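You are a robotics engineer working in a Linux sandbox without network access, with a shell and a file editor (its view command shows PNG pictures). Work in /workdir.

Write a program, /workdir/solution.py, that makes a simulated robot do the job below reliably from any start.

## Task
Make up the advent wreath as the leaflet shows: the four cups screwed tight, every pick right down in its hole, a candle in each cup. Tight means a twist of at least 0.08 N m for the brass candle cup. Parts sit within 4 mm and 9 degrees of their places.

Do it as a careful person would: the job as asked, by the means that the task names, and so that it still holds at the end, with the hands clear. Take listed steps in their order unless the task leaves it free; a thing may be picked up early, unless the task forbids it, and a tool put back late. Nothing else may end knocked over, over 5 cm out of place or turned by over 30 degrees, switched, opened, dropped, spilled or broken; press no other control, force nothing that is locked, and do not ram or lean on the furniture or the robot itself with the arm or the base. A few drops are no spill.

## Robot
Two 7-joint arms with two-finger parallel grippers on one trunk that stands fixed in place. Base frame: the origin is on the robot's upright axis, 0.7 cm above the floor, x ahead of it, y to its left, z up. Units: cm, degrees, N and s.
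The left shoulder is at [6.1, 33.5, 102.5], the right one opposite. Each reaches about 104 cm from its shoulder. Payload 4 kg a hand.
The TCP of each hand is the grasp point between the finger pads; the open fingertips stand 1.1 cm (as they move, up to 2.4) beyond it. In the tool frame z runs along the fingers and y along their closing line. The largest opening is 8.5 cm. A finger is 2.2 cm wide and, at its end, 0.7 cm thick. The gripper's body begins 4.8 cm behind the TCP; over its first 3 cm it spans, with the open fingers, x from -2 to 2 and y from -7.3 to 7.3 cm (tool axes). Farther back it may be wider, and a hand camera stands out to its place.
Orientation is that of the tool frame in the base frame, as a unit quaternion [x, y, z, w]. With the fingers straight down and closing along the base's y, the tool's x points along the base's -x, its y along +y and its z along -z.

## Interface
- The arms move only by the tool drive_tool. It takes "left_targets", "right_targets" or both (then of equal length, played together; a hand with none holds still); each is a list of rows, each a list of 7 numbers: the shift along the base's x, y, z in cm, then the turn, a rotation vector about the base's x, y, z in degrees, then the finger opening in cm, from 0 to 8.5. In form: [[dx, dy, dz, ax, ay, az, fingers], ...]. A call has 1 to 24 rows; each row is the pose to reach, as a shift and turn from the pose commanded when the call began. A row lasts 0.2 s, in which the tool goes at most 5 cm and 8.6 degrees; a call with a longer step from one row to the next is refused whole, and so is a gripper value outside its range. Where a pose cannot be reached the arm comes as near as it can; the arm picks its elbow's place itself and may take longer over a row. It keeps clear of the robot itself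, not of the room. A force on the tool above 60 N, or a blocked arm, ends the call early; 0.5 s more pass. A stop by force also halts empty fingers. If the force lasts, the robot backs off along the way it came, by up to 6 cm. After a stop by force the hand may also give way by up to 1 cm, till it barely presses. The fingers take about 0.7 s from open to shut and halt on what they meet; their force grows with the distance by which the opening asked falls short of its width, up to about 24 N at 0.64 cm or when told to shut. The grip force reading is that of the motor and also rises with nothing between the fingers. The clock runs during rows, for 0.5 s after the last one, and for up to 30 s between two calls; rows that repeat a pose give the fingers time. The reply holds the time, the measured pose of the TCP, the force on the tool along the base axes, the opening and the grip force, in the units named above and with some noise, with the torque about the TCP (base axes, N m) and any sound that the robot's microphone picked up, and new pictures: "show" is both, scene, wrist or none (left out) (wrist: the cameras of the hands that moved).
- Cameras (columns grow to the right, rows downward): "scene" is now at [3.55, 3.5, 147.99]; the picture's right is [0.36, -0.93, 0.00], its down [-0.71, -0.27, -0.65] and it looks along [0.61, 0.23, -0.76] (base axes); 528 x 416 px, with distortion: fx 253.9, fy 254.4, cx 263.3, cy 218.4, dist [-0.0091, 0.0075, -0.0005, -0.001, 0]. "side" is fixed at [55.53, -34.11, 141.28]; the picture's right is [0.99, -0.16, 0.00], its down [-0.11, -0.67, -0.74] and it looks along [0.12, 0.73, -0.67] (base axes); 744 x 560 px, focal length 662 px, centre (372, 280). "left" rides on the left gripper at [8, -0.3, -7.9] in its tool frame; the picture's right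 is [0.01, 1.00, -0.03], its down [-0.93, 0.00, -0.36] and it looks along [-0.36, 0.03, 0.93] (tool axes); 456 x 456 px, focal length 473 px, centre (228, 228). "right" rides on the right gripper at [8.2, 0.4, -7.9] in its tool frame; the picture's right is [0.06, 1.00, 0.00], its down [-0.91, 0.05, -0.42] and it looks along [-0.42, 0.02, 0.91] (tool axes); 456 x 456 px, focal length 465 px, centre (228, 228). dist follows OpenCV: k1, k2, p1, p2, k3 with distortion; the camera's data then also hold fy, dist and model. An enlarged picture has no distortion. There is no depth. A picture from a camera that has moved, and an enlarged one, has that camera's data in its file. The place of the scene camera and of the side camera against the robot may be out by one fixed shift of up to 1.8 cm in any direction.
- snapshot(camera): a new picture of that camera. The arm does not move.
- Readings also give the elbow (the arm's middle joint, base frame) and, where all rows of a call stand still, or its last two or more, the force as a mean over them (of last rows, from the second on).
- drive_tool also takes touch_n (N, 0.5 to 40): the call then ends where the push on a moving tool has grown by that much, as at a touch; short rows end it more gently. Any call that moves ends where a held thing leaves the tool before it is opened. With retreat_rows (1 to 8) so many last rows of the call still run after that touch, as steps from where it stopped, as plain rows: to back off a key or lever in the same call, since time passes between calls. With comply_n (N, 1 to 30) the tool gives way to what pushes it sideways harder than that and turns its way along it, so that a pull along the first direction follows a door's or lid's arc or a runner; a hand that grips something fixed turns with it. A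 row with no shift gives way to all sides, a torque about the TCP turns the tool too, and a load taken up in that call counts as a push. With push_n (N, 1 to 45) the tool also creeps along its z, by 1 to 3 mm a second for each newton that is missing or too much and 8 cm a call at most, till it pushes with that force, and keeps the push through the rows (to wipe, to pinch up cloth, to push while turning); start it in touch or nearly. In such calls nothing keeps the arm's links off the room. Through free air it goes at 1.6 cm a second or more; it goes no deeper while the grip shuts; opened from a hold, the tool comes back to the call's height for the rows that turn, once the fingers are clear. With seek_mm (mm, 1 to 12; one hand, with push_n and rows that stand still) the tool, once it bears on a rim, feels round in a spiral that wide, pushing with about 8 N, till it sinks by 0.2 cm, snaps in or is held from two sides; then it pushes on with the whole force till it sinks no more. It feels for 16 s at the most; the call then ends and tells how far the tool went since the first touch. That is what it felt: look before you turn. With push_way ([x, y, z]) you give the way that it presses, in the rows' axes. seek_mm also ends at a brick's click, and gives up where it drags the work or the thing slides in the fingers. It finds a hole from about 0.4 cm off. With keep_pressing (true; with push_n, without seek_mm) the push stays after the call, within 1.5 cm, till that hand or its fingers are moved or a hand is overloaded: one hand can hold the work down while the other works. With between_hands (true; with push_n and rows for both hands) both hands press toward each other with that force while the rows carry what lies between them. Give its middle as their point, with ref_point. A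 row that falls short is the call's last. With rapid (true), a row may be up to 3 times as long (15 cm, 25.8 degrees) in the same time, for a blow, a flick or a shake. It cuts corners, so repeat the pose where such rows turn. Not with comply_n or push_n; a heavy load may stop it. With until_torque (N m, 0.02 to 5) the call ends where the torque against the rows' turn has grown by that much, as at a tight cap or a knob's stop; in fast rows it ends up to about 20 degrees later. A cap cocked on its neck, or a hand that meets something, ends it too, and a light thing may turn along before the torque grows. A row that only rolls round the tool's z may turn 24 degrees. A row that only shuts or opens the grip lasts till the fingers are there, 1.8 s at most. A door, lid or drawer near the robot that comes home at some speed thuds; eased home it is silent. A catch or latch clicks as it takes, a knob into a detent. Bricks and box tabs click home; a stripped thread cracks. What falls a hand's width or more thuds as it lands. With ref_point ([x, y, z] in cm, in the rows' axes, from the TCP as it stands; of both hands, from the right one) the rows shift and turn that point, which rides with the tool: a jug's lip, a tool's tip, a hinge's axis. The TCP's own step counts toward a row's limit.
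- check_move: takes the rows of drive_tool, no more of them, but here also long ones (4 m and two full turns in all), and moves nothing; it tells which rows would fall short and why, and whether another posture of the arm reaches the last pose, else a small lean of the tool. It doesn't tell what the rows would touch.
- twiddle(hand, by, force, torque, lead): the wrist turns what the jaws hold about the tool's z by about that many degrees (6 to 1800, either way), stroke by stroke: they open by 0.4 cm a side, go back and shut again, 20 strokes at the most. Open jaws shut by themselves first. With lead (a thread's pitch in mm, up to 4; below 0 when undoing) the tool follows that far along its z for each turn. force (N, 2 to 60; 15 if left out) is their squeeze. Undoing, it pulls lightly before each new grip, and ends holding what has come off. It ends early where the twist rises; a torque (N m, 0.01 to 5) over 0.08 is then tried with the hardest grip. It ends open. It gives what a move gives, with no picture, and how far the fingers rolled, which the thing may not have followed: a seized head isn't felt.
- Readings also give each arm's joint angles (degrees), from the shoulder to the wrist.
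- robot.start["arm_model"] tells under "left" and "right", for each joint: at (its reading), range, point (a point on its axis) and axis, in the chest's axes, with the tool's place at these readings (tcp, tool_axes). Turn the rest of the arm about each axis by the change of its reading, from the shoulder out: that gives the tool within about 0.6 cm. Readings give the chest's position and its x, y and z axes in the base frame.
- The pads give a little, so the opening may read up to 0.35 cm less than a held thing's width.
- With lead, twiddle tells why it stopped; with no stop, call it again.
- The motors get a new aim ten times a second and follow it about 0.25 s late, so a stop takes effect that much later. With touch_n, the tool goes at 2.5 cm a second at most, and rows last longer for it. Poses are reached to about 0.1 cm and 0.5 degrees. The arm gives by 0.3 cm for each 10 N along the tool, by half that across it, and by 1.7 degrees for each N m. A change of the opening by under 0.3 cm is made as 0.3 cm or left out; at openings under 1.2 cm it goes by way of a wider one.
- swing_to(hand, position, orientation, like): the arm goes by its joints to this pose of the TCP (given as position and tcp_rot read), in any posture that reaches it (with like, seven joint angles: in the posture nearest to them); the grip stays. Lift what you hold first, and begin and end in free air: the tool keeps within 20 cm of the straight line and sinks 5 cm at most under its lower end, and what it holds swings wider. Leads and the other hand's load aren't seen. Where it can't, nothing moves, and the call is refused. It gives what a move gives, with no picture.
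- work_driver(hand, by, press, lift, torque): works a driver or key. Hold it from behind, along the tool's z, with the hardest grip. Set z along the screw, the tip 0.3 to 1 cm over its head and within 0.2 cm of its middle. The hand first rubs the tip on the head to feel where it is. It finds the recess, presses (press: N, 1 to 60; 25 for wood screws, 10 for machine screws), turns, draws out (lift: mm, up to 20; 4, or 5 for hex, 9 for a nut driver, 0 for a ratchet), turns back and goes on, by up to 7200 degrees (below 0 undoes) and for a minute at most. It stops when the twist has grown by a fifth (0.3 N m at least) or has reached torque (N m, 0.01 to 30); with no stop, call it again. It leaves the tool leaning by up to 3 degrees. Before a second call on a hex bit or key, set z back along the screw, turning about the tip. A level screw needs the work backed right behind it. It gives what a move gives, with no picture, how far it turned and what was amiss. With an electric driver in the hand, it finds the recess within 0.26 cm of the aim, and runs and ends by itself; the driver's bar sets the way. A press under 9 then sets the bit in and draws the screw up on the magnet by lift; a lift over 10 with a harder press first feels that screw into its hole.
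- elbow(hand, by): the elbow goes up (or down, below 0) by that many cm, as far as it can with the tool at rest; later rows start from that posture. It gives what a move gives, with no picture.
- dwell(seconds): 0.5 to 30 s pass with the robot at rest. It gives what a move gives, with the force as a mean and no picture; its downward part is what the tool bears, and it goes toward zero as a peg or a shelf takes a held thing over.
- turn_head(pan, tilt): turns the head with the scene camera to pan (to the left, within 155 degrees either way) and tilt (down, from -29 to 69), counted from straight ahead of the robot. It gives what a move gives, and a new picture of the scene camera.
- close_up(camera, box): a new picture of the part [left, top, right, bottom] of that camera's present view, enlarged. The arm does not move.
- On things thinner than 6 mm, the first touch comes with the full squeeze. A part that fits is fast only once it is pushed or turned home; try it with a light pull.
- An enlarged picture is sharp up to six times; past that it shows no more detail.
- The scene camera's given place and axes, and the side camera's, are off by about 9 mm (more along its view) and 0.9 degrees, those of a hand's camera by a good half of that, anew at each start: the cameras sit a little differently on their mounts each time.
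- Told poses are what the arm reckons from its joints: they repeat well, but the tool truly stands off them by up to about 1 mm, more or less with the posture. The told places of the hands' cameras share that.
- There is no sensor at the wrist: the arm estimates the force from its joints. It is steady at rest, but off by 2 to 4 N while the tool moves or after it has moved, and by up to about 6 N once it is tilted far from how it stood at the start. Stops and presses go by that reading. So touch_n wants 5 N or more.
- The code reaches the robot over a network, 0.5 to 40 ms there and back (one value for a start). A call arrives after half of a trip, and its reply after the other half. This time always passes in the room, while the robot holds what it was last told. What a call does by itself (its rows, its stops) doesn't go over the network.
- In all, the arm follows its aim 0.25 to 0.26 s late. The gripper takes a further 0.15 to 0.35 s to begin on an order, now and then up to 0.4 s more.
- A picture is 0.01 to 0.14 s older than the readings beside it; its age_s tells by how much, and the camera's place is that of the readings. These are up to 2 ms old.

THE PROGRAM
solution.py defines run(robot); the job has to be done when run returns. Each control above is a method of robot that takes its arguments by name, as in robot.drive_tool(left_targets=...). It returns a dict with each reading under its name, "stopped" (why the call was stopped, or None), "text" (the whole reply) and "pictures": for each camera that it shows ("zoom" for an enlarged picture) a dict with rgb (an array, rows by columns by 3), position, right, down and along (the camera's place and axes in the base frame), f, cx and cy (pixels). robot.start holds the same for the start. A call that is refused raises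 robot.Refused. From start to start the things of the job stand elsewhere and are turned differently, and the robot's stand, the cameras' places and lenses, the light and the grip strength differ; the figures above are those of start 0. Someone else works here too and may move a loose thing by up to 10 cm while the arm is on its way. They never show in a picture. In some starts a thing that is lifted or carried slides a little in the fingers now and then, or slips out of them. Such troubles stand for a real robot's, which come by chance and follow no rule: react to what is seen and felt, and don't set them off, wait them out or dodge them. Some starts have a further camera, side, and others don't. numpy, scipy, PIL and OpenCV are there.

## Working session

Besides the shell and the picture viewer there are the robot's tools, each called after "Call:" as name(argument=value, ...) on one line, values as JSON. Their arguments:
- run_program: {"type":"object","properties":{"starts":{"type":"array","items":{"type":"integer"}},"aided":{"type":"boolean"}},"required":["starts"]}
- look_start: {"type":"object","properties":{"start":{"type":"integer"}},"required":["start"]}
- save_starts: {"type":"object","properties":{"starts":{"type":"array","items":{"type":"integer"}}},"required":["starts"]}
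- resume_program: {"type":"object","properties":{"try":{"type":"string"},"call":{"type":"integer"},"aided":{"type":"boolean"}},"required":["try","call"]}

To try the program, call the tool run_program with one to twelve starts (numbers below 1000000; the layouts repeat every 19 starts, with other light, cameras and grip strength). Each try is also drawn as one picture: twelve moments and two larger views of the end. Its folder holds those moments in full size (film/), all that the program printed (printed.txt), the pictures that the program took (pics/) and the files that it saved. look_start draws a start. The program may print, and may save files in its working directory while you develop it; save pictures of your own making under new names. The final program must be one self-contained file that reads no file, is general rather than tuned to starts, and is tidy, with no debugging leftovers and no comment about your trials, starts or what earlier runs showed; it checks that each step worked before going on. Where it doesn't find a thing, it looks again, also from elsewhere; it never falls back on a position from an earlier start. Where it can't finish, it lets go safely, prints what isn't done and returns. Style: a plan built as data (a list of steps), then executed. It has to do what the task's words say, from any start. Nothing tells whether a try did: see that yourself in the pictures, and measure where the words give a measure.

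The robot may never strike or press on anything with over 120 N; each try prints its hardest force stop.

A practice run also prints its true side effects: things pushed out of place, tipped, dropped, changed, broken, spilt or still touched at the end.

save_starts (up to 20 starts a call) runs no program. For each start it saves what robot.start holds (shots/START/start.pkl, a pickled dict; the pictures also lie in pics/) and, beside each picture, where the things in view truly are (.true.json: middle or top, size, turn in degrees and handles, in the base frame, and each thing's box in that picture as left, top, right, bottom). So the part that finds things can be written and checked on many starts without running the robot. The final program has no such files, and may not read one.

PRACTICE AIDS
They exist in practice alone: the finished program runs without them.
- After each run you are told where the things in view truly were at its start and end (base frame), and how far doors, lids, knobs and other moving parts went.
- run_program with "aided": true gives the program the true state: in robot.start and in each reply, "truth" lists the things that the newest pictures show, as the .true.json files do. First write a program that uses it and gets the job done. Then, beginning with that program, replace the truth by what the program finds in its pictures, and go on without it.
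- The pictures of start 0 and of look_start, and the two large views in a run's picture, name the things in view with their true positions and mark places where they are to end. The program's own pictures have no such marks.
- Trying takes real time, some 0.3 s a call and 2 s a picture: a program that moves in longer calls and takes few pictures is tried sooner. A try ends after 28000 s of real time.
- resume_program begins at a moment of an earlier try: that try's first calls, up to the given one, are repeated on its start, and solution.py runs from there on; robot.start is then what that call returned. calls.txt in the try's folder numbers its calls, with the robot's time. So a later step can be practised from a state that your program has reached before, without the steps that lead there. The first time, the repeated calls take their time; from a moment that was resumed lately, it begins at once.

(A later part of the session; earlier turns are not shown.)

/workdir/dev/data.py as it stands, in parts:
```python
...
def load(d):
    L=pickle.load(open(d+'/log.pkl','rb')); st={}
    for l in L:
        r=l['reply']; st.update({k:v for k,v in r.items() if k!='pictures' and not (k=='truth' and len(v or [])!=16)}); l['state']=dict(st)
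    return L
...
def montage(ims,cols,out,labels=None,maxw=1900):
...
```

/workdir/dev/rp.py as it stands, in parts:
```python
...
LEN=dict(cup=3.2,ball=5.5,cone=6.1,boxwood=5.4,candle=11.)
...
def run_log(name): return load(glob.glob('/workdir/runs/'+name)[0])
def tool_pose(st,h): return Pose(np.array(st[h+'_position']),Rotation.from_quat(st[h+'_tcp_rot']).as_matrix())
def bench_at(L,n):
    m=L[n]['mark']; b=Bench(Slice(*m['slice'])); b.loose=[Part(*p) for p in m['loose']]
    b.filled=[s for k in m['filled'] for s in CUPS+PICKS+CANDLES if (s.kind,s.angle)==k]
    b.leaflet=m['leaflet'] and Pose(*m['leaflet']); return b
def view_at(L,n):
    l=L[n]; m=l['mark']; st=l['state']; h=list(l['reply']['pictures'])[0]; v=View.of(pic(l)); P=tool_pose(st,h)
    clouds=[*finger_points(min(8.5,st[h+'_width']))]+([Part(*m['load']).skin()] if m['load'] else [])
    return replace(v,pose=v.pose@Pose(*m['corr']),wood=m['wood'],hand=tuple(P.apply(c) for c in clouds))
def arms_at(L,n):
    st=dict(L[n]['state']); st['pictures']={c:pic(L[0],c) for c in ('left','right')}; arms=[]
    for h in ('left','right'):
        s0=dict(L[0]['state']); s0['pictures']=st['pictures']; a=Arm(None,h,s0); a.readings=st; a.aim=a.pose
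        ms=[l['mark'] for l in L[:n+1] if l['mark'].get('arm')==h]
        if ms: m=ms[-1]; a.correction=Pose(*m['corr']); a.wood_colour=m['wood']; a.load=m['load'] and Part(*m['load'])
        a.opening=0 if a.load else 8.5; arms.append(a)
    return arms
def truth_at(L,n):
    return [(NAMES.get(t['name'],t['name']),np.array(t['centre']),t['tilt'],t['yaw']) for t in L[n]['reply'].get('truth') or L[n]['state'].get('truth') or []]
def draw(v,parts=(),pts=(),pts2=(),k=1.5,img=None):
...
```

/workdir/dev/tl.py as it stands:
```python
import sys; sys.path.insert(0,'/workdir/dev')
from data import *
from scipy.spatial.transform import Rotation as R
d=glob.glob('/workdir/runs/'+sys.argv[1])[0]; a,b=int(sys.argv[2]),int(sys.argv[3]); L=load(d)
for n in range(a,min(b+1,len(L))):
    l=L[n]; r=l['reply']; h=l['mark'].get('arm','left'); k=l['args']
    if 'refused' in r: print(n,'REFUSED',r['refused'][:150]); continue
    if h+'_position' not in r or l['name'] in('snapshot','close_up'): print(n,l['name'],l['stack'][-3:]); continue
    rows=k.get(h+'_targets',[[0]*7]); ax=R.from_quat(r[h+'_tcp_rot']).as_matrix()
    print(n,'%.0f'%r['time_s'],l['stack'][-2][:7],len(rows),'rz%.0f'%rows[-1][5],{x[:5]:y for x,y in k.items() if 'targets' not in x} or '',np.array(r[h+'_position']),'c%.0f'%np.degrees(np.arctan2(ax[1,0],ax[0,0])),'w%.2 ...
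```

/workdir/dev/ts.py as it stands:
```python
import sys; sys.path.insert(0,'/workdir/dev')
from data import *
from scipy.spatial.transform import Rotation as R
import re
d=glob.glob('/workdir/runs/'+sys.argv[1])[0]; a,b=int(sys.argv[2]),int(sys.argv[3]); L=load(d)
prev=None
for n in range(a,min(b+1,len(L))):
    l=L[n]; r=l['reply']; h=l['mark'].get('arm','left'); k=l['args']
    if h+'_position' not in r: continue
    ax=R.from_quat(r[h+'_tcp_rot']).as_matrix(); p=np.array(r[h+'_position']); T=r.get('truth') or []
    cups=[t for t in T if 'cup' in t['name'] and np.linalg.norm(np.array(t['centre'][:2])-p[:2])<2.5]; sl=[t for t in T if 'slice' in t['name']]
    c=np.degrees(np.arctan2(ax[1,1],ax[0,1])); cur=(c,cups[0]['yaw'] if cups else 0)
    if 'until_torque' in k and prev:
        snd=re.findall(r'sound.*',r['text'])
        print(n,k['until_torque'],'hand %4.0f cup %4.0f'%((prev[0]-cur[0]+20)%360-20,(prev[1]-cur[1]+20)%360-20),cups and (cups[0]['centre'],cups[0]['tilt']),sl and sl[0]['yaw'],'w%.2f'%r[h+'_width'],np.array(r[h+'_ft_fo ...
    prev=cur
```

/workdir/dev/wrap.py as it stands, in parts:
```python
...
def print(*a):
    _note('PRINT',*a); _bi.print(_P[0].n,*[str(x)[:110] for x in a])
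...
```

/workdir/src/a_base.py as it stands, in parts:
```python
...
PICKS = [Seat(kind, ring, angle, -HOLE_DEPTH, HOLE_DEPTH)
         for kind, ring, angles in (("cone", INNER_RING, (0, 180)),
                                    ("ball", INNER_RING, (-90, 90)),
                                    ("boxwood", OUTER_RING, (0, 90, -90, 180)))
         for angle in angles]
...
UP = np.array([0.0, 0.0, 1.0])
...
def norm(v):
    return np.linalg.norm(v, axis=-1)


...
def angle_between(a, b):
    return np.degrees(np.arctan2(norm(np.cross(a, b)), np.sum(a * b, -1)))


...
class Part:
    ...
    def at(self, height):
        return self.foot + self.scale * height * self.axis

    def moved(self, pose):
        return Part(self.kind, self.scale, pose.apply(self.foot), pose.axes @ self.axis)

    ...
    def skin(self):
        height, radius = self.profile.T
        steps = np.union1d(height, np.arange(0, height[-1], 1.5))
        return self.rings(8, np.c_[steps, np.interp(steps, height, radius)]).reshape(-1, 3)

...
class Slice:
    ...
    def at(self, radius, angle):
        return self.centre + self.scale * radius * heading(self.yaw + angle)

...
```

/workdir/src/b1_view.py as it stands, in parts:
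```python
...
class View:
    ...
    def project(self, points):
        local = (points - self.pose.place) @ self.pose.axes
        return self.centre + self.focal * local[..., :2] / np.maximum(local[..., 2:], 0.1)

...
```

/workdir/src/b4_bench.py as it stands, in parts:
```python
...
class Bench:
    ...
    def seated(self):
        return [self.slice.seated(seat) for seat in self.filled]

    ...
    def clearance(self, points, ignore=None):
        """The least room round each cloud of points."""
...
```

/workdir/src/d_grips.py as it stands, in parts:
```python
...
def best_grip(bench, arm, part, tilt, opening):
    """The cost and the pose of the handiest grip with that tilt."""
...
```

```bash
cd /workdir/dev && cat > th.py <<'E'
from rp import *
import collections
S=collections.defaultdict(list)
for d in sorted(glob.glob('/workdir/runs/'+sys.argv[1])):
    L=load(d)
    for n,l in enumerate(L):
        m=l['mark']
        if m.get('load') and not L[n-1]['mark'].get('load'):
            ld=Part(*m['load']); h=m['arm']; e=n
            while e+1<len(L) and L[e+1]['mark'].get('load') and 'touch_n' not in L[e+1]['args']: e+=1
            row=[]
            for k in (n-2,n-1,n,e):
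                P=tool_pose(L[k]['state'],h); T=[t for t in truth_at(L,k) if t[0]==ld.kind and norm(t[1]-P.place)<4]
                if T: row.append(np.r_[(T[0][1]-ld.moved(P).at(LEN[ld.kind]/2))@np.array([np.cross(UP,P.axes[:,1]),P.axes[:,1],UP]).T,T[0][2]])
            if len(row)==4 and row[0][3]<20:
                S[ld.kind].append(row)
                if norm(row[3][:3]-row[1][:3])>.17 or row[3][3]>=3 or abs(row[3][2])>.3: print(d[-7:],n,ld.kind,*row)
for k,r in S.items():
    r=np.array(r); print(k,len(r),'before mean',r[:,0].mean(0),'sd',r[:,0].std(0),'| hover mean',r[:,3].mean(0),'sd',r[:,3].std(0))
E
python3 th.py '01[34]*'; cat > t1.py <<'E'
from rp import *
L=run_log('014_start17')
for n in (235,236,237,238,240): print(n,[(t[1],t[2]) for t in truth_at(L,n) if t[0]=='cup' and t[1][1]<-5],tool_pose(L[n]['state'],'right').place,L[n]['state']['right_width'],L[n]['reply']['stopped'])
E
python3 t1.py
```

```text
_start0 745 boxwood [-0.01 -0.02 -0.06  3.  ] [-0.02 -0.03 -0.11  3.  ] [ 0.   -0.04 -0.17  3.  ] [ 0.03 -0.08 -0.13  3.  ]
_start1 582 ball [ 0.13 -0.06  0.23  0.  ] [ 0.13 -0.05  0.32  3.  ] [ 0.1  -0.07  0.3   3.  ] [ 0.13 -0.04  0.32  3.  ]
_start1 603 ball [ 0.17 -0.04  0.23  5.  ] [ 0.07 -0.03  0.18  5.  ] [ 0.08 -0.02  0.24  5.  ] [ 0.14 -0.13  0.26  5.  ]
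_start1 668 ball [ 0.1  -0.11  0.2   4.  ] [ 0.08 -0.04  0.06  3.  ] [0.07 0.04 0.06 3.  ] [0.02 0.05 0.1  3.  ]
_start1 729 boxwood [ 0.07 -0.06 -0.2   0.  ] [ 0.18 -0.01 -0.09  3.  ] [ 0.15  0.   -0.15  3.  ] [ 0.17  0.01 -0.12  3.  ]
_start1 752 boxwood [ 0.09 -0.08 -0.13  5.  ] [ 0.04  0.01 -0.07  4.  ] [ 0.17 -0.03 -0.12  4.  ] [ 0.1   0.02 -0.06  4.  ]
_start1 775 boxwood [ 0.11 -0.05 -0.29  0.  ] [ 0.07  0.01 -0.16  3.  ] [ 0.11 -0.04 -0.18  3.  ] [ 0.15 -0.01 -0.21  3.  ]
_start1 821 boxwood [ 0.08 -0.12 -0.22  5.  ] [ 0.06 -0.01 -0.26  5.  ] [ 0.03 -0.05 -0.23  5.  ] [ 0.09 -0.07 -0.23  5.  ]
_start1 844 boxwood [ 0.15 -0.12 -0.23  5.  ] [ 0.13 -0.   -0.24  4.  ] [ 0.13 -0.   -0.19  4.  ] [ 0.15 -0.04 -0.17  4.  ]
_start1 867 boxwood [ 0.14 -0.11 -0.08  0.  ] [ 0.08 -0.02 -0.23  3.  ] [ 0.09 -0.06 -0.19  3.  ] [ 0.06 -0.   -0.2   3.  ]
_start3 627 ball [ 0.05 -0.05  0.13  0.  ] [ 0.06 -0.06  0.08  0.  ] [ 0.01 -0.04  0.11  0.  ] [ 0.06 -0.02  0.28  0.  ]
_start3 741 boxwood [ 0.07 -0.1  -0.02  0.  ] [ 0.05 -0.04 -0.07  3.  ] [ 0.02 -0.07 -0.    3.  ] [ 0.04 -0.04 -0.    3.  ]
start11 707 boxwood [ 0.08 -0.06 -0.08  0.  ] [0.03 0.05 0.07 3.  ] [0.08 0.   0.09 3.  ] [ 0.05 -0.01  0.1   3.  ]
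start17 545 boxwood [ 0.06  0.1  -0.12  0.  ] [ 0.08  0.08 -0.17  4.  ] [ 0.1   0.05 -0.19  4.  ] [ 0.13  0.13 -0.23  4.  ]
_start2 278 cup [-0.13  0.19 -0.3   0.  ] [-0.12  0.09 -0.21  5.  ] [-0.14  0.07 -0.24  5.  ] [-0.05  0.04 -0.23  4.  ]
_start2 754 boxwood [ 0.08  0.18 -0.27  0.  ] [ 0.11  0.07 -0.27  0.  ] [ 0.15  0.09 -0.3   0.  ] [ 0.12  0.1  -0.32  0.  ]
_start4 440 boxwood [ 0.   -0.08 -0.27  0.  ] [-0.01  0.06 -0.31  0.  ] [-0.01  0.08 -0.28  0.  ] [ 0.   -0.04 -0.35  0.  ]
_start8 367 ball [0.08 0.03 0.02 0.  ] [0.08 0.02 0.01 0.  ] [0.06 0.01 0.47 1.  ] [-0.03  0.06  0.41  1.  ]
_start9 347 cup [-0.09 -0.1  -0.3   0.  ] [-0.09  0.02 -0.29  0.  ] [-0.07 -0.01 -0.32  0.  ] [-0.04  0.02 -0.34  0.  ]
_start9 550 boxwood [ 0.09  0.09 -0.31  0.  ] [ 0.06 -0.01 -0.32  0.  ] [ 0.1   0.01 -0.36  0.  ] [ 0.11 -0.06 -0.33  0.  ]
_start9 568 candle [ 0.09 -0.02  0.06  0.  ] [ 0.07  0.   -0.05  0.  ] [ 0.1  -0.04 -0.49  0.  ] [ 0.1  -0.   -0.46  0.  ]
cup 40 before mean [0.04 0.01 0.09 0.  ] sd [0.07 0.09 0.15 0.  ] | hover mean [0.04 0.01 0.08 0.33] sd [0.06 0.04 0.14 0.72]
cone 24 before mean [ 0.03 -0.01  0.01  0.12] sd [0.07 0.05 0.12 0.6 ] | hover mean [0.02 0.   0.01 0.42] sd [0.08 0.03 0.11 0.57]
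ball 24 before mean [ 0.05 -0.01  0.12  0.38] sd [0.06 0.06 0.1  1.25] | hover mean [ 0.04 -0.01  0.11  0.92] sd [0.06 0.05 0.12 1.19]
boxwood 52 before mean [ 0.03 -0.   -0.1   0.44] sd [0.07 0.09 0.11 1.29] | hover mean [ 0.04  0.   -0.12  1.08] sd [0.07 0.05 0.11 1.4 ]
candle 41 before mean [ 0.03 -0.02 -0.01  0.  ] sd [0.06 0.06 0.08 0.  ] | hover mean [ 0.03 -0.01 -0.04  0.39] sd [0.07 0.05 0.1  0.49]
235 [(array([71.4, -8.1, 82.9]), 0)] [71.03 -8.21 84.91] 2.76 None
236 [(array([71.4, -8.1, 82. ]), 0)] [70.98 -8.17 83.98] 2.76 stopped in row 11 (right hand): the force on the tool changed by as much as was asked; the commanded pose now lies on the row's line, as far along as the tool got
237 [(array([69. , -8.4, 81.5]), 49)] [71.06 -8.14 84.12] 3.77 None
238 [(array([69.4, -8.6, 81.5]), 46)] [71.12 -8.14 89.64] 3.77 None
240 [(array([69.4, -8.6, 81.5]), 46)] [ 65.83  -6.39 102.62] 8.53 None
```

```bash
cd /workdir/dev && python3 ts.py 014_start7 125 152 | tail -14 | cut -c1-120; python3 ts.py 014_start7 215 233 | tail -9 | cut -c1-120; cat > t1.py <<'E'
from rp import *
# torque in proof steps while the cup is still free vs. stuck
free=[];stuck=[]
for d in sorted(glob.glob('/workdir/runs/014*')):
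    L=load(d); F=[]
    for n,l in enumerate(L):
        if 'stands_fast' in l['stack']:
            h=l['mark']['arm']
            def yaw(k):
                P=tool_pose(L[k]['state'],h); T=truth_at(L,k); c=[t for t in T if t[0]=='cup' and norm((t[1]-P.place)[:2])<2.5]; s=[t for t in T if 'slice' in t[0]]
                return c[0][3]-s[0][3] if c and s else np.nan
            dy=(yaw(n-1)-yaw(n)+30)%360-30
            if dy>=4 and 'run_down' in L[n+3]['stack']: F.append(l['state'][h+'_wrist_torque'][2])
    print(d[-7:],len(F),np.percentile(F,[0,5,50,95,100]))
E
python3 t1.py; python3 tl.py 014_start11 727 731;  python3 tl.py 014_start17 813 817; grep -E "take \( candle" ../runs/014_start1[17]/notes.txt | cut -c20-150
```

```text
128 0.2 hand   16 cup   16 ([78.9, -0.2, 79.3], 0) 24.0 w2.49 [-1.3 -1.4  0.3] [ 0.16 -0.28  0.04] STOP 
141 0.2 hand    6 cup    5 ([78.9, -0.2, 79.3], 0) 24.0 w2.56 [-0.1 -0.4  1.1] [ 0.28 -0.05 -0.09] STOP 
222 0.2 hand   55 cup   54 ([77.9, 9.7, 79.3], 0) 5.0 w2.56 [-1.1 -2.1 -0.3] [ 0.28 -0.35  0.07] STOP 
start11 58 [-0.16 -0.13 -0.03  0.15  0.2 ]
start13 37 [-0.37 -0.27 -0.19  0.03  0.06]
start17 47 [-0.2  -0.12  0.01  0.15  0.23]
_start2 95 [-0.17 -0.12  0.03  0.22  0.32]
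_start4 37 [-0.09 -0.07  0.03  0.2   0.22]
_start5 63 [-0.18 -0.15 -0.06  0.07  0.17]
_start6 54 [-0.03  0.04  0.18  0.32  0.36]
_start7 49 [-0.34 -0.25 -0.06  0.11  0.12]
_start8 38 [-0.41 -0.33 -0.12  0.05  0.1 ]
_start9 57 [-0.36 -0.21 -0.08  0.16  0.21]
727 1374 move 7 rz-0  [52.7  42.73 86.24] c10 w2.16 [-1.4  0.5  0.9] tz-0.08  
728 1378 move 14 rz-30  [75.73  9.2  91.93] c-20 w2.16 [-1.1  0.3  1.8] tz-0.04  
729 snapshot ['sight_seat', 'look', 'picture']
730 1381 move 14 rz0  [ 95.82   5.3  104.22] c-21 w2.16 [-1.2  0.   1.3] tz-0.12  
731 1382 move 4 rz0  [ 95.84   5.33 107.1 ] c-22 w2.16 [-1.6 -0.3  2.1] tz-0.07  
813 1556 move 13 rz27  [ 35.88  33.47 105.46] c0 w8.53 [-1.7 -0.5 -1.2] tz0.01  
814 1560 move 19 rz55  [44.85 23.86 91.05] c56 w8.53 [-0.8 -1.5 -0.8] tz0.00  
815 snapshot ['look_at', 'look', 'picture']
816 1562 move 10 rz24  [44.1  25.48 91.02] c72 w8.53 [-0.6 -1.  -0.7] tz-0.05  
817 1567 move 20 rz-69  [ 35.73 -33.52 105.56] c0 w8.53 [-0.6 -0.3  0.2] tz0.03  
/notes.txt: 727 1374.3 take ( candle[53.12 42.83 74.14] [52.67 42.75 82.61]l25@10c10) -> None left w 0.96 calls 5 cpu 0.1
/notes.txt: 749 1421.6 take ( candle[53.27 42.84 74.15] [52.82 42.76 82.62]l25@10c10) -> None left w 0.96 calls 5 cpu 0.1
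/notes.txt: 767 1453.0 take ( candle[60.45 42.49 74.18] [60.09 42.43 82.68]l20@10c10) -> None left w 1.00 calls 5 cpu 0.1
/notes.txt: 785 1483.3 take ( candle[67.68 42.14 74.23] [67.5  42.11 82.77]l10@10c10) -> None left w 1.00 calls 5 cpu 0.1
/notes.txt: 803 1514.7 take ( candle[74.92 41.84 74.1 ] [74.83 41.82 82.66]l5@10c10) -> None left w 1.02 calls 5 cpu 0.1
/notes.txt: 785 1506.1 take ( candle[43.65 13.89 75.38] [43.33 14.08 83.53]l20@-30c-30) -> None left w 1.01 calls 5 cpu 0.1
/notes.txt: 803 1537.1 take ( candle[45.66 20.51 75.36] [45.58 20.54 83.58]l5@-20c-20) -> None left w 1.01 calls 5 cpu 0.1
/notes.txt: 841 1613.2 take ( candle[49.75 33.81 75.43] [49.38 33.81 83.59]l20@0c0) -> None left w 0.98 calls 5 cpu 0.1
/notes.txt: 859 1646.1 take ( candle[47.72 27.17 75.35] [47.63 27.18 83.57]l5@-10c-10) -> None left w 0.98 calls 5 cpu 0.1
```

```bash
cd /workdir/dev && cat > t2.py <<'E'
from rp import *
L=run_log('014_start7'); n=447; b=bench_at(L,n); arms=arms_at(L,n); part=[p for p in b.loose if p.kind=='ball'][0]; goal=b.slice.seated(PICKS[3])
print(part.foot,[(p.kind,p.foot) for p in b.loose if norm(p.foot-goal.foot)<15],b.clearance(goal.skin()+1.5*UP,part))
for t in (0,10,20): print(t,[(round(best_grip(b,a,part,t,part.width+1.6)[0],1),round(best_grip(b,a,goal,t,part.width+1)[0],1)) for a in arms])
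L=run_log('014_start2'); ims=[]
for n in (45,601):
    b=bench_at(L,n); vs=[view_at(L,n),view_at(L,n+2)]; ims+=[draw(v,b.loose,k=1) for v in vs]
    print([(p.kind,p.foot,round(angle_between(p.axis,UP))) for p in b.loose if norm(vs[0].project(p.middle)-228)<200])
montage(ims,4,'/workdir/v/a.png')
E
python3 t2.py
```

```text
[68.35 18.72 73.58] [('ball', array([68.35, 18.72, 73.58]))] 0.15205272036848783
0 [(np.float64(0.1), inf), (inf, inf)]
10 [(np.float64(0.3), inf), (inf, inf)]
20 [(np.float64(1.3), inf), (np.float64(16.4), inf)]
[('cup', array([62.68, -2.56, 78.59]), 29)]
[('cone', array([ 38.63, -10.12,  73.31]), 0)]
```

View /workdir/v/a.png

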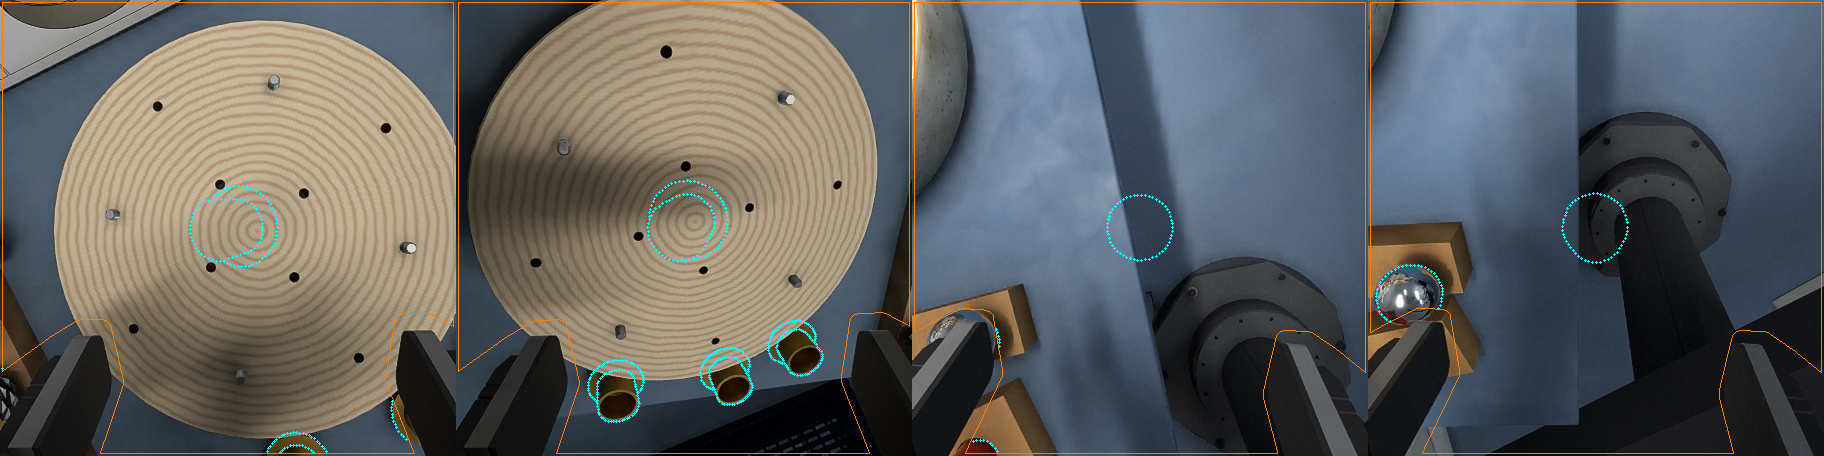

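```bash
cd /workdir && cat build.sh && wc -l src/*.py && cat src/a_base.py
```

```text
#!/bin/bash
# usage: build.sh [extra files]
cd /workdir; for f in src/*.py "$@"; do cat $f; echo; done | sed -e :a -e '/^\n*$/{$d;N;ba' -e '}' > solution.py; python3 -m py_compile solution.py && wc -l solution.py
  283 src/a_base.py
  120 src/b1_view.py
  136 src/b2_slice.py
  171 src/b3_parts.py
  127 src/b4_bench.py
  180 src/c_arm.py
  211 src/d_grips.py
  385 src/e_job.py
 1613 total
"""Makes up the advent wreath: cups screwed on, picks pushed home, candles set in.

Units are cm, degrees, N and N m; places are in the robot's base frame.
"""
from contextlib import closing
from dataclasses import dataclass, field, replace
from functools import cached_property, partial
from itertools import product

import cv2
import numpy as np
from scipy.optimize import least_squares
from scipy.spatial.transform import Rotation

# ---------------------------------------------------------------- the kit
# Its proportions for a slice of 22 cm; the true size is measured at the start.
SLICE_RADIUS, SLICE_THICKNESS = 11.0, 5.0
INNER_RING, OUTER_RING, STUD_RING = 3.1, 8.4, 7.6
HOLE_RADIUS, HOLE_DEPTH = 0.27, 2.0
STUD_HEIGHT, THREAD_LENGTH, THREAD_PITCH = 0.8, 0.35, 0.1
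CUP_HEIGHT, CUP_DEPTH, FLANGE_HEIGHT = 3.2, 2.0, 1.15
RACK_HEIGHT = 2.6
LEAFLET_WIDTH, LEAFLET_HEIGHT, LEAFLET_LEAN = 42.0, 28.0, 24.0


@dataclass(frozen=True)
class Shape:
    pieces: tuple       # convex pieces from the foot up: a material and its (height, radius) steps
    grip_height: float
    grip_width: float
    rests: tuple        # its axis's angles from upright when it lies on a table


STEM = ("leaf", ((0, 0.25), (2.2, 0.25)))
SHAPES = {
    "cup": Shape((("brass", ((0, 1.1), (0.55, 1.1))),
                  ("brass", ((0.55, 1.1), (0.85, 1.95), (1.15, 2.0))),
                  ("brass", ((1.15, 1.35), (3.2, 1.4)))), 2.1, 2.7, (105,)),
    "ball": Shape((STEM, ("silver", ((2.3, 0.25), (2.42, 0.61), (2.77, 1.13), (3.3, 1.48),
                                     (3.9, 1.6), (4.5, 1.48), (5.03, 1.13), (5.38, 0.61),
                                     (5.5, 0.0)))), 3.9, 3.17, (69,)),
    "cone": Shape((STEM, ("frost", ((2.2, 0.25), (2.4, 1.2), (3.0, 1.55), (3.7, 1.62), (4.9, 1.2),
                                    (5.8, 0.6), (6.1, 0.0)))), 3.8, 2.95, (90, 119)),
    "boxwood": Shape((STEM, ("leaf", ((2.2, 0.25), (2.6, 1.9), (3.1, 2.2), (3.9, 2.1),
                                      (4.9, 1.45), (5.4, 0.4)))), 3.8, 4.3, (90, 127, 170)),
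    "candle": Shape((("wax", ((0, 0.95), (0.2, 1.08), (2.0, 1.08))),
                     ("wax", ((2.0, 1.08), (9.8, 1.08), (10.6, 0.6), (11.0, 0.1)))),
                    7.2, 2.16, (90,)),
}


@dataclass(frozen=True)
class Seat:
    """The place of one part on the slice."""
    kind: str
    radius: float
    angle: float        # from the side that faces the leaflet, toward the left
    height: float       # of the part's foot over the slice's top
    depth: float        # how far the part goes into or onto its seat

    def __str__(self):
        return f"the {self.kind} at {self.angle} degrees"


# ---------------------------------------------------------------- the plan
CUPS = [Seat("cup", STUD_RING, angle, 0.0, STUD_HEIGHT) for angle in (-45, 45, -135, 135)]
PICKS = [Seat(kind, ring, angle, -HOLE_DEPTH, HOLE_DEPTH)
         for kind, ring, angles in (("cone", INNER_RING, (0, 180)),
                                    ("ball", INNER_RING, (-90, 90)),
                                    ("boxwood", OUTER_RING, (0, 90, -90, 180)))
         for angle in angles]
CANDLES = [Seat("candle", STUD_RING, cup.angle, CUP_HEIGHT - CUP_DEPTH, CUP_DEPTH) for cup in CUPS]

# Each step names a method of Job and its arguments.
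PLAN = [("find_slice",),
        ("gauge_slice", "left"),
        ("gauge_slice", "right"),
        ("survey",),
        *[(action, seat) for seat in CUPS for action in ("place", "tighten")],
        *[("place", seat) for seat in PICKS + CANDLES],
        ("check_wreath",)]

# ---------------------------------------------------------------- the robot
UPPER_ARM, FOREARM, WRIST_TO_TCP = 42.1, 31.4, 31.0
NEAREST_WRIST, FARTHEST_WRIST = 29.0, 71.5
MAX_OPENING = 8.5
WORK_HEIGHT = 80.0      # of things on a common table; it only sizes the first look
UP = np.array([0.0, 0.0, 1.0])


class Setback(Exception):
    """A step went wrong in a way that a fresh look and another try may mend."""


# ---------------------------------------------------------------- geometry
def norm(v):
    return np.linalg.norm(v, axis=-1)


def unit(v):
    return v / norm(v)[..., None]


def wrap(angle, period=360.0):
    return (angle + period / 2) % period - period / 2


def heading(azimuth):
    a = np.radians(azimuth)
    return np.stack([np.cos(a), np.sin(a), np.zeros_like(a)], -1)


def azimuth_of(v):
    return np.degrees(np.arctan2(v[..., 1], v[..., 0]))


def circle(radius, count):
    return radius * heading(np.arange(count) * 360 / count)


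def angle_between(a, b):
    return np.degrees(np.arctan2(norm(np.cross(a, b)), np.sum(a * b, -1)))


def turn(rotvec):
    return Rotation.from_rotvec(rotvec, degrees=True).as_matrix()


def rotvec_of(matrix):
    return Rotation.from_matrix(matrix).as_rotvec(degrees=True)


def swing(a, b):
    """The rotation vector that takes direction a to direction b by the shortest way."""
    axis = np.cross(a, b)
    return axis / max(norm(axis), 1e-9) * angle_between(a, b)


def tool_axes(azimuth, tilt=0.0, roll=0.0):
    """Fingers down with the camera toward the azimuth, then leaning that way, then rolled."""
    return Rotation.from_euler("ZYZ", [azimuth, 180 - tilt, 180 + roll], degrees=True).as_matrix()


@dataclass(frozen=True)
class Pose:
    place: np.ndarray
    axes: np.ndarray

    def __matmul__(self, other):
        return Pose(self.apply(other.place), self.axes @ other.axes)

    def apply(self, points):
        return points @ self.axes.T + self.place

    def inverse(self):
        return Pose(-self.place @ self.axes, self.axes.T)

    def shifted(self, by):
        return Pose(self.place + by, self.axes)

    def turned(self, rotvec, pivot):
        matrix = turn(rotvec)
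        return Pose(pivot + matrix @ (self.place - pivot), matrix @ self.axes)

    @property
    def wrist(self):
        return self.place - WRIST_TO_TCP * self.axes[:, 2]


@dataclass(eq=False)
class Part:
    kind: str
    scale: float
    foot: np.ndarray
    axis: np.ndarray = field(default_factory=UP.copy)

    @property
    def pieces(self):
        return [(material, self.scale * np.array(steps))
                for material, steps in SHAPES[self.kind].pieces]

    @property
    def profile(self):
        return np.vstack([steps for _, steps in self.pieces])

    @property
    def width(self):
        return self.scale * SHAPES[self.kind].grip_width

    @property
    def middle(self):
        """The point on the axis that the fingers close on."""
        return self.at(SHAPES[self.kind].grip_height)

    @property
    def upright(self):
        return angle_between(self.axis, UP) < 15

    def at(self, height):
        return self.foot + self.scale * height * self.axis

    def moved(self, pose):
        return Part(self.kind, self.scale, pose.apply(self.foot), pose.axes @ self.axis)

    def rings(self, count, profile=None):
        """Points round the part's surface: one ring for each step of the profile."""
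        height, radius = (self.profile if profile is None else profile).T[..., None, None]
        round_about = circle(1.0, count) @ turn(swing(UP, self.axis)).T
        return self.foot + height * self.axis + radius * round_about

    def skin(self):
        height, radius = self.profile.T
        steps = np.union1d(height, np.arange(0, height[-1], 1.5))
        return self.rings(8, np.c_[steps, np.interp(steps, height, radius)]).reshape(-1, 3)

    def distance(self, points):
        """How far the points are from the part; below 0 inside it."""
        along = (points - self.foot) @ self.axis
        out = norm(points - self.foot - along[..., None] * self.axis)
        profile = self.profile
        return np.min([cylinder_distance(out, along, (r0 + r1) / 2, h0, h1)
                       for (h0, r0), (h1, r1) in zip(profile, profile[1:])], axis=0)


def cylinder_distance(out, along, radius, low, high):
    side, end = out - radius, np.maximum(low - along, along - high)
    return np.hypot(np.maximum(side, 0), np.maximum(end, 0)) + np.minimum(np.maximum(side, end), 0)


@dataclass(frozen=True)
class Slice:
    centre: np.ndarray      # of the top face
    yaw: float              # toward hole number 0 of either ring
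    scale: float

    def at(self, radius, angle):
        return self.centre + self.scale * radius * heading(self.yaw + angle)

    def seated(self, seat):
        """The part as it is to stand in that seat."""
        foot = self.at(seat.radius, seat.angle) + self.scale * seat.height * UP
        return Part(seat.kind, self.scale, foot)

    def is_under(self, point):
        return norm((point - self.centre)[:2]) < self.radius

    @property
    def holes(self):
        return np.vstack([self.at(ring, 90.0 * np.arange(4)) for ring in (INNER_RING, OUTER_RING)])

    @property
    def radius(self):
        return self.scale * SLICE_RADIUS

    @property
    def table_height(self):
        return self.centre[2] - self.scale * SLICE_THICKNESS


def fingertip_reach(opening):
    """How far the fingertips stand beyond the TCP."""
    return np.sqrt(32.66 - (opening / 2 - 0.6) ** 2) - 3.315


def finger_points(opening):
    """A cloud of points on each of the two fingers, in the tool frame."""
    tip, gap = fingertip_reach(opening), opening / 2
    sections = ((0, 0.7, 1.1), (0.7, 1.2, 1.1), (1.6, 1.45, 1.1), (2.6, 1.55, 1.1),
                (3.6, 1.8, 1.2), (4.6, 2.9, 1.4), (6.0, 3.2, 1.6))
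    return np.array([[(x * half_width, side * (gap + y * thickness), tip - back)
                      for (back, thickness, half_width), x, y
                      in product(sections, (-1, 0, 1), (0, 1))] for side in (-1, 1)])


def hand_points(opening):
    """Points on the fingers, the gripper's body, the camera and the wrist, in the tool frame."""
    body = product((-2, 2), (-7, -4.5, -2, 0, 2, 4.5, 7), (-5, -8))
    camera = product((5, 7.5, 10), (-2.2, 0, 2.2), (-7, -10.5))
    wrist = [circle(radius, 8) + z * UP
             for z, radius in ((-9, 4.5), (-13, 6.5), (-18, 7.5), (-25, 5), (-31, 5))]
    return np.vstack([*finger_points(opening), *body, *camera, *wrist])
```

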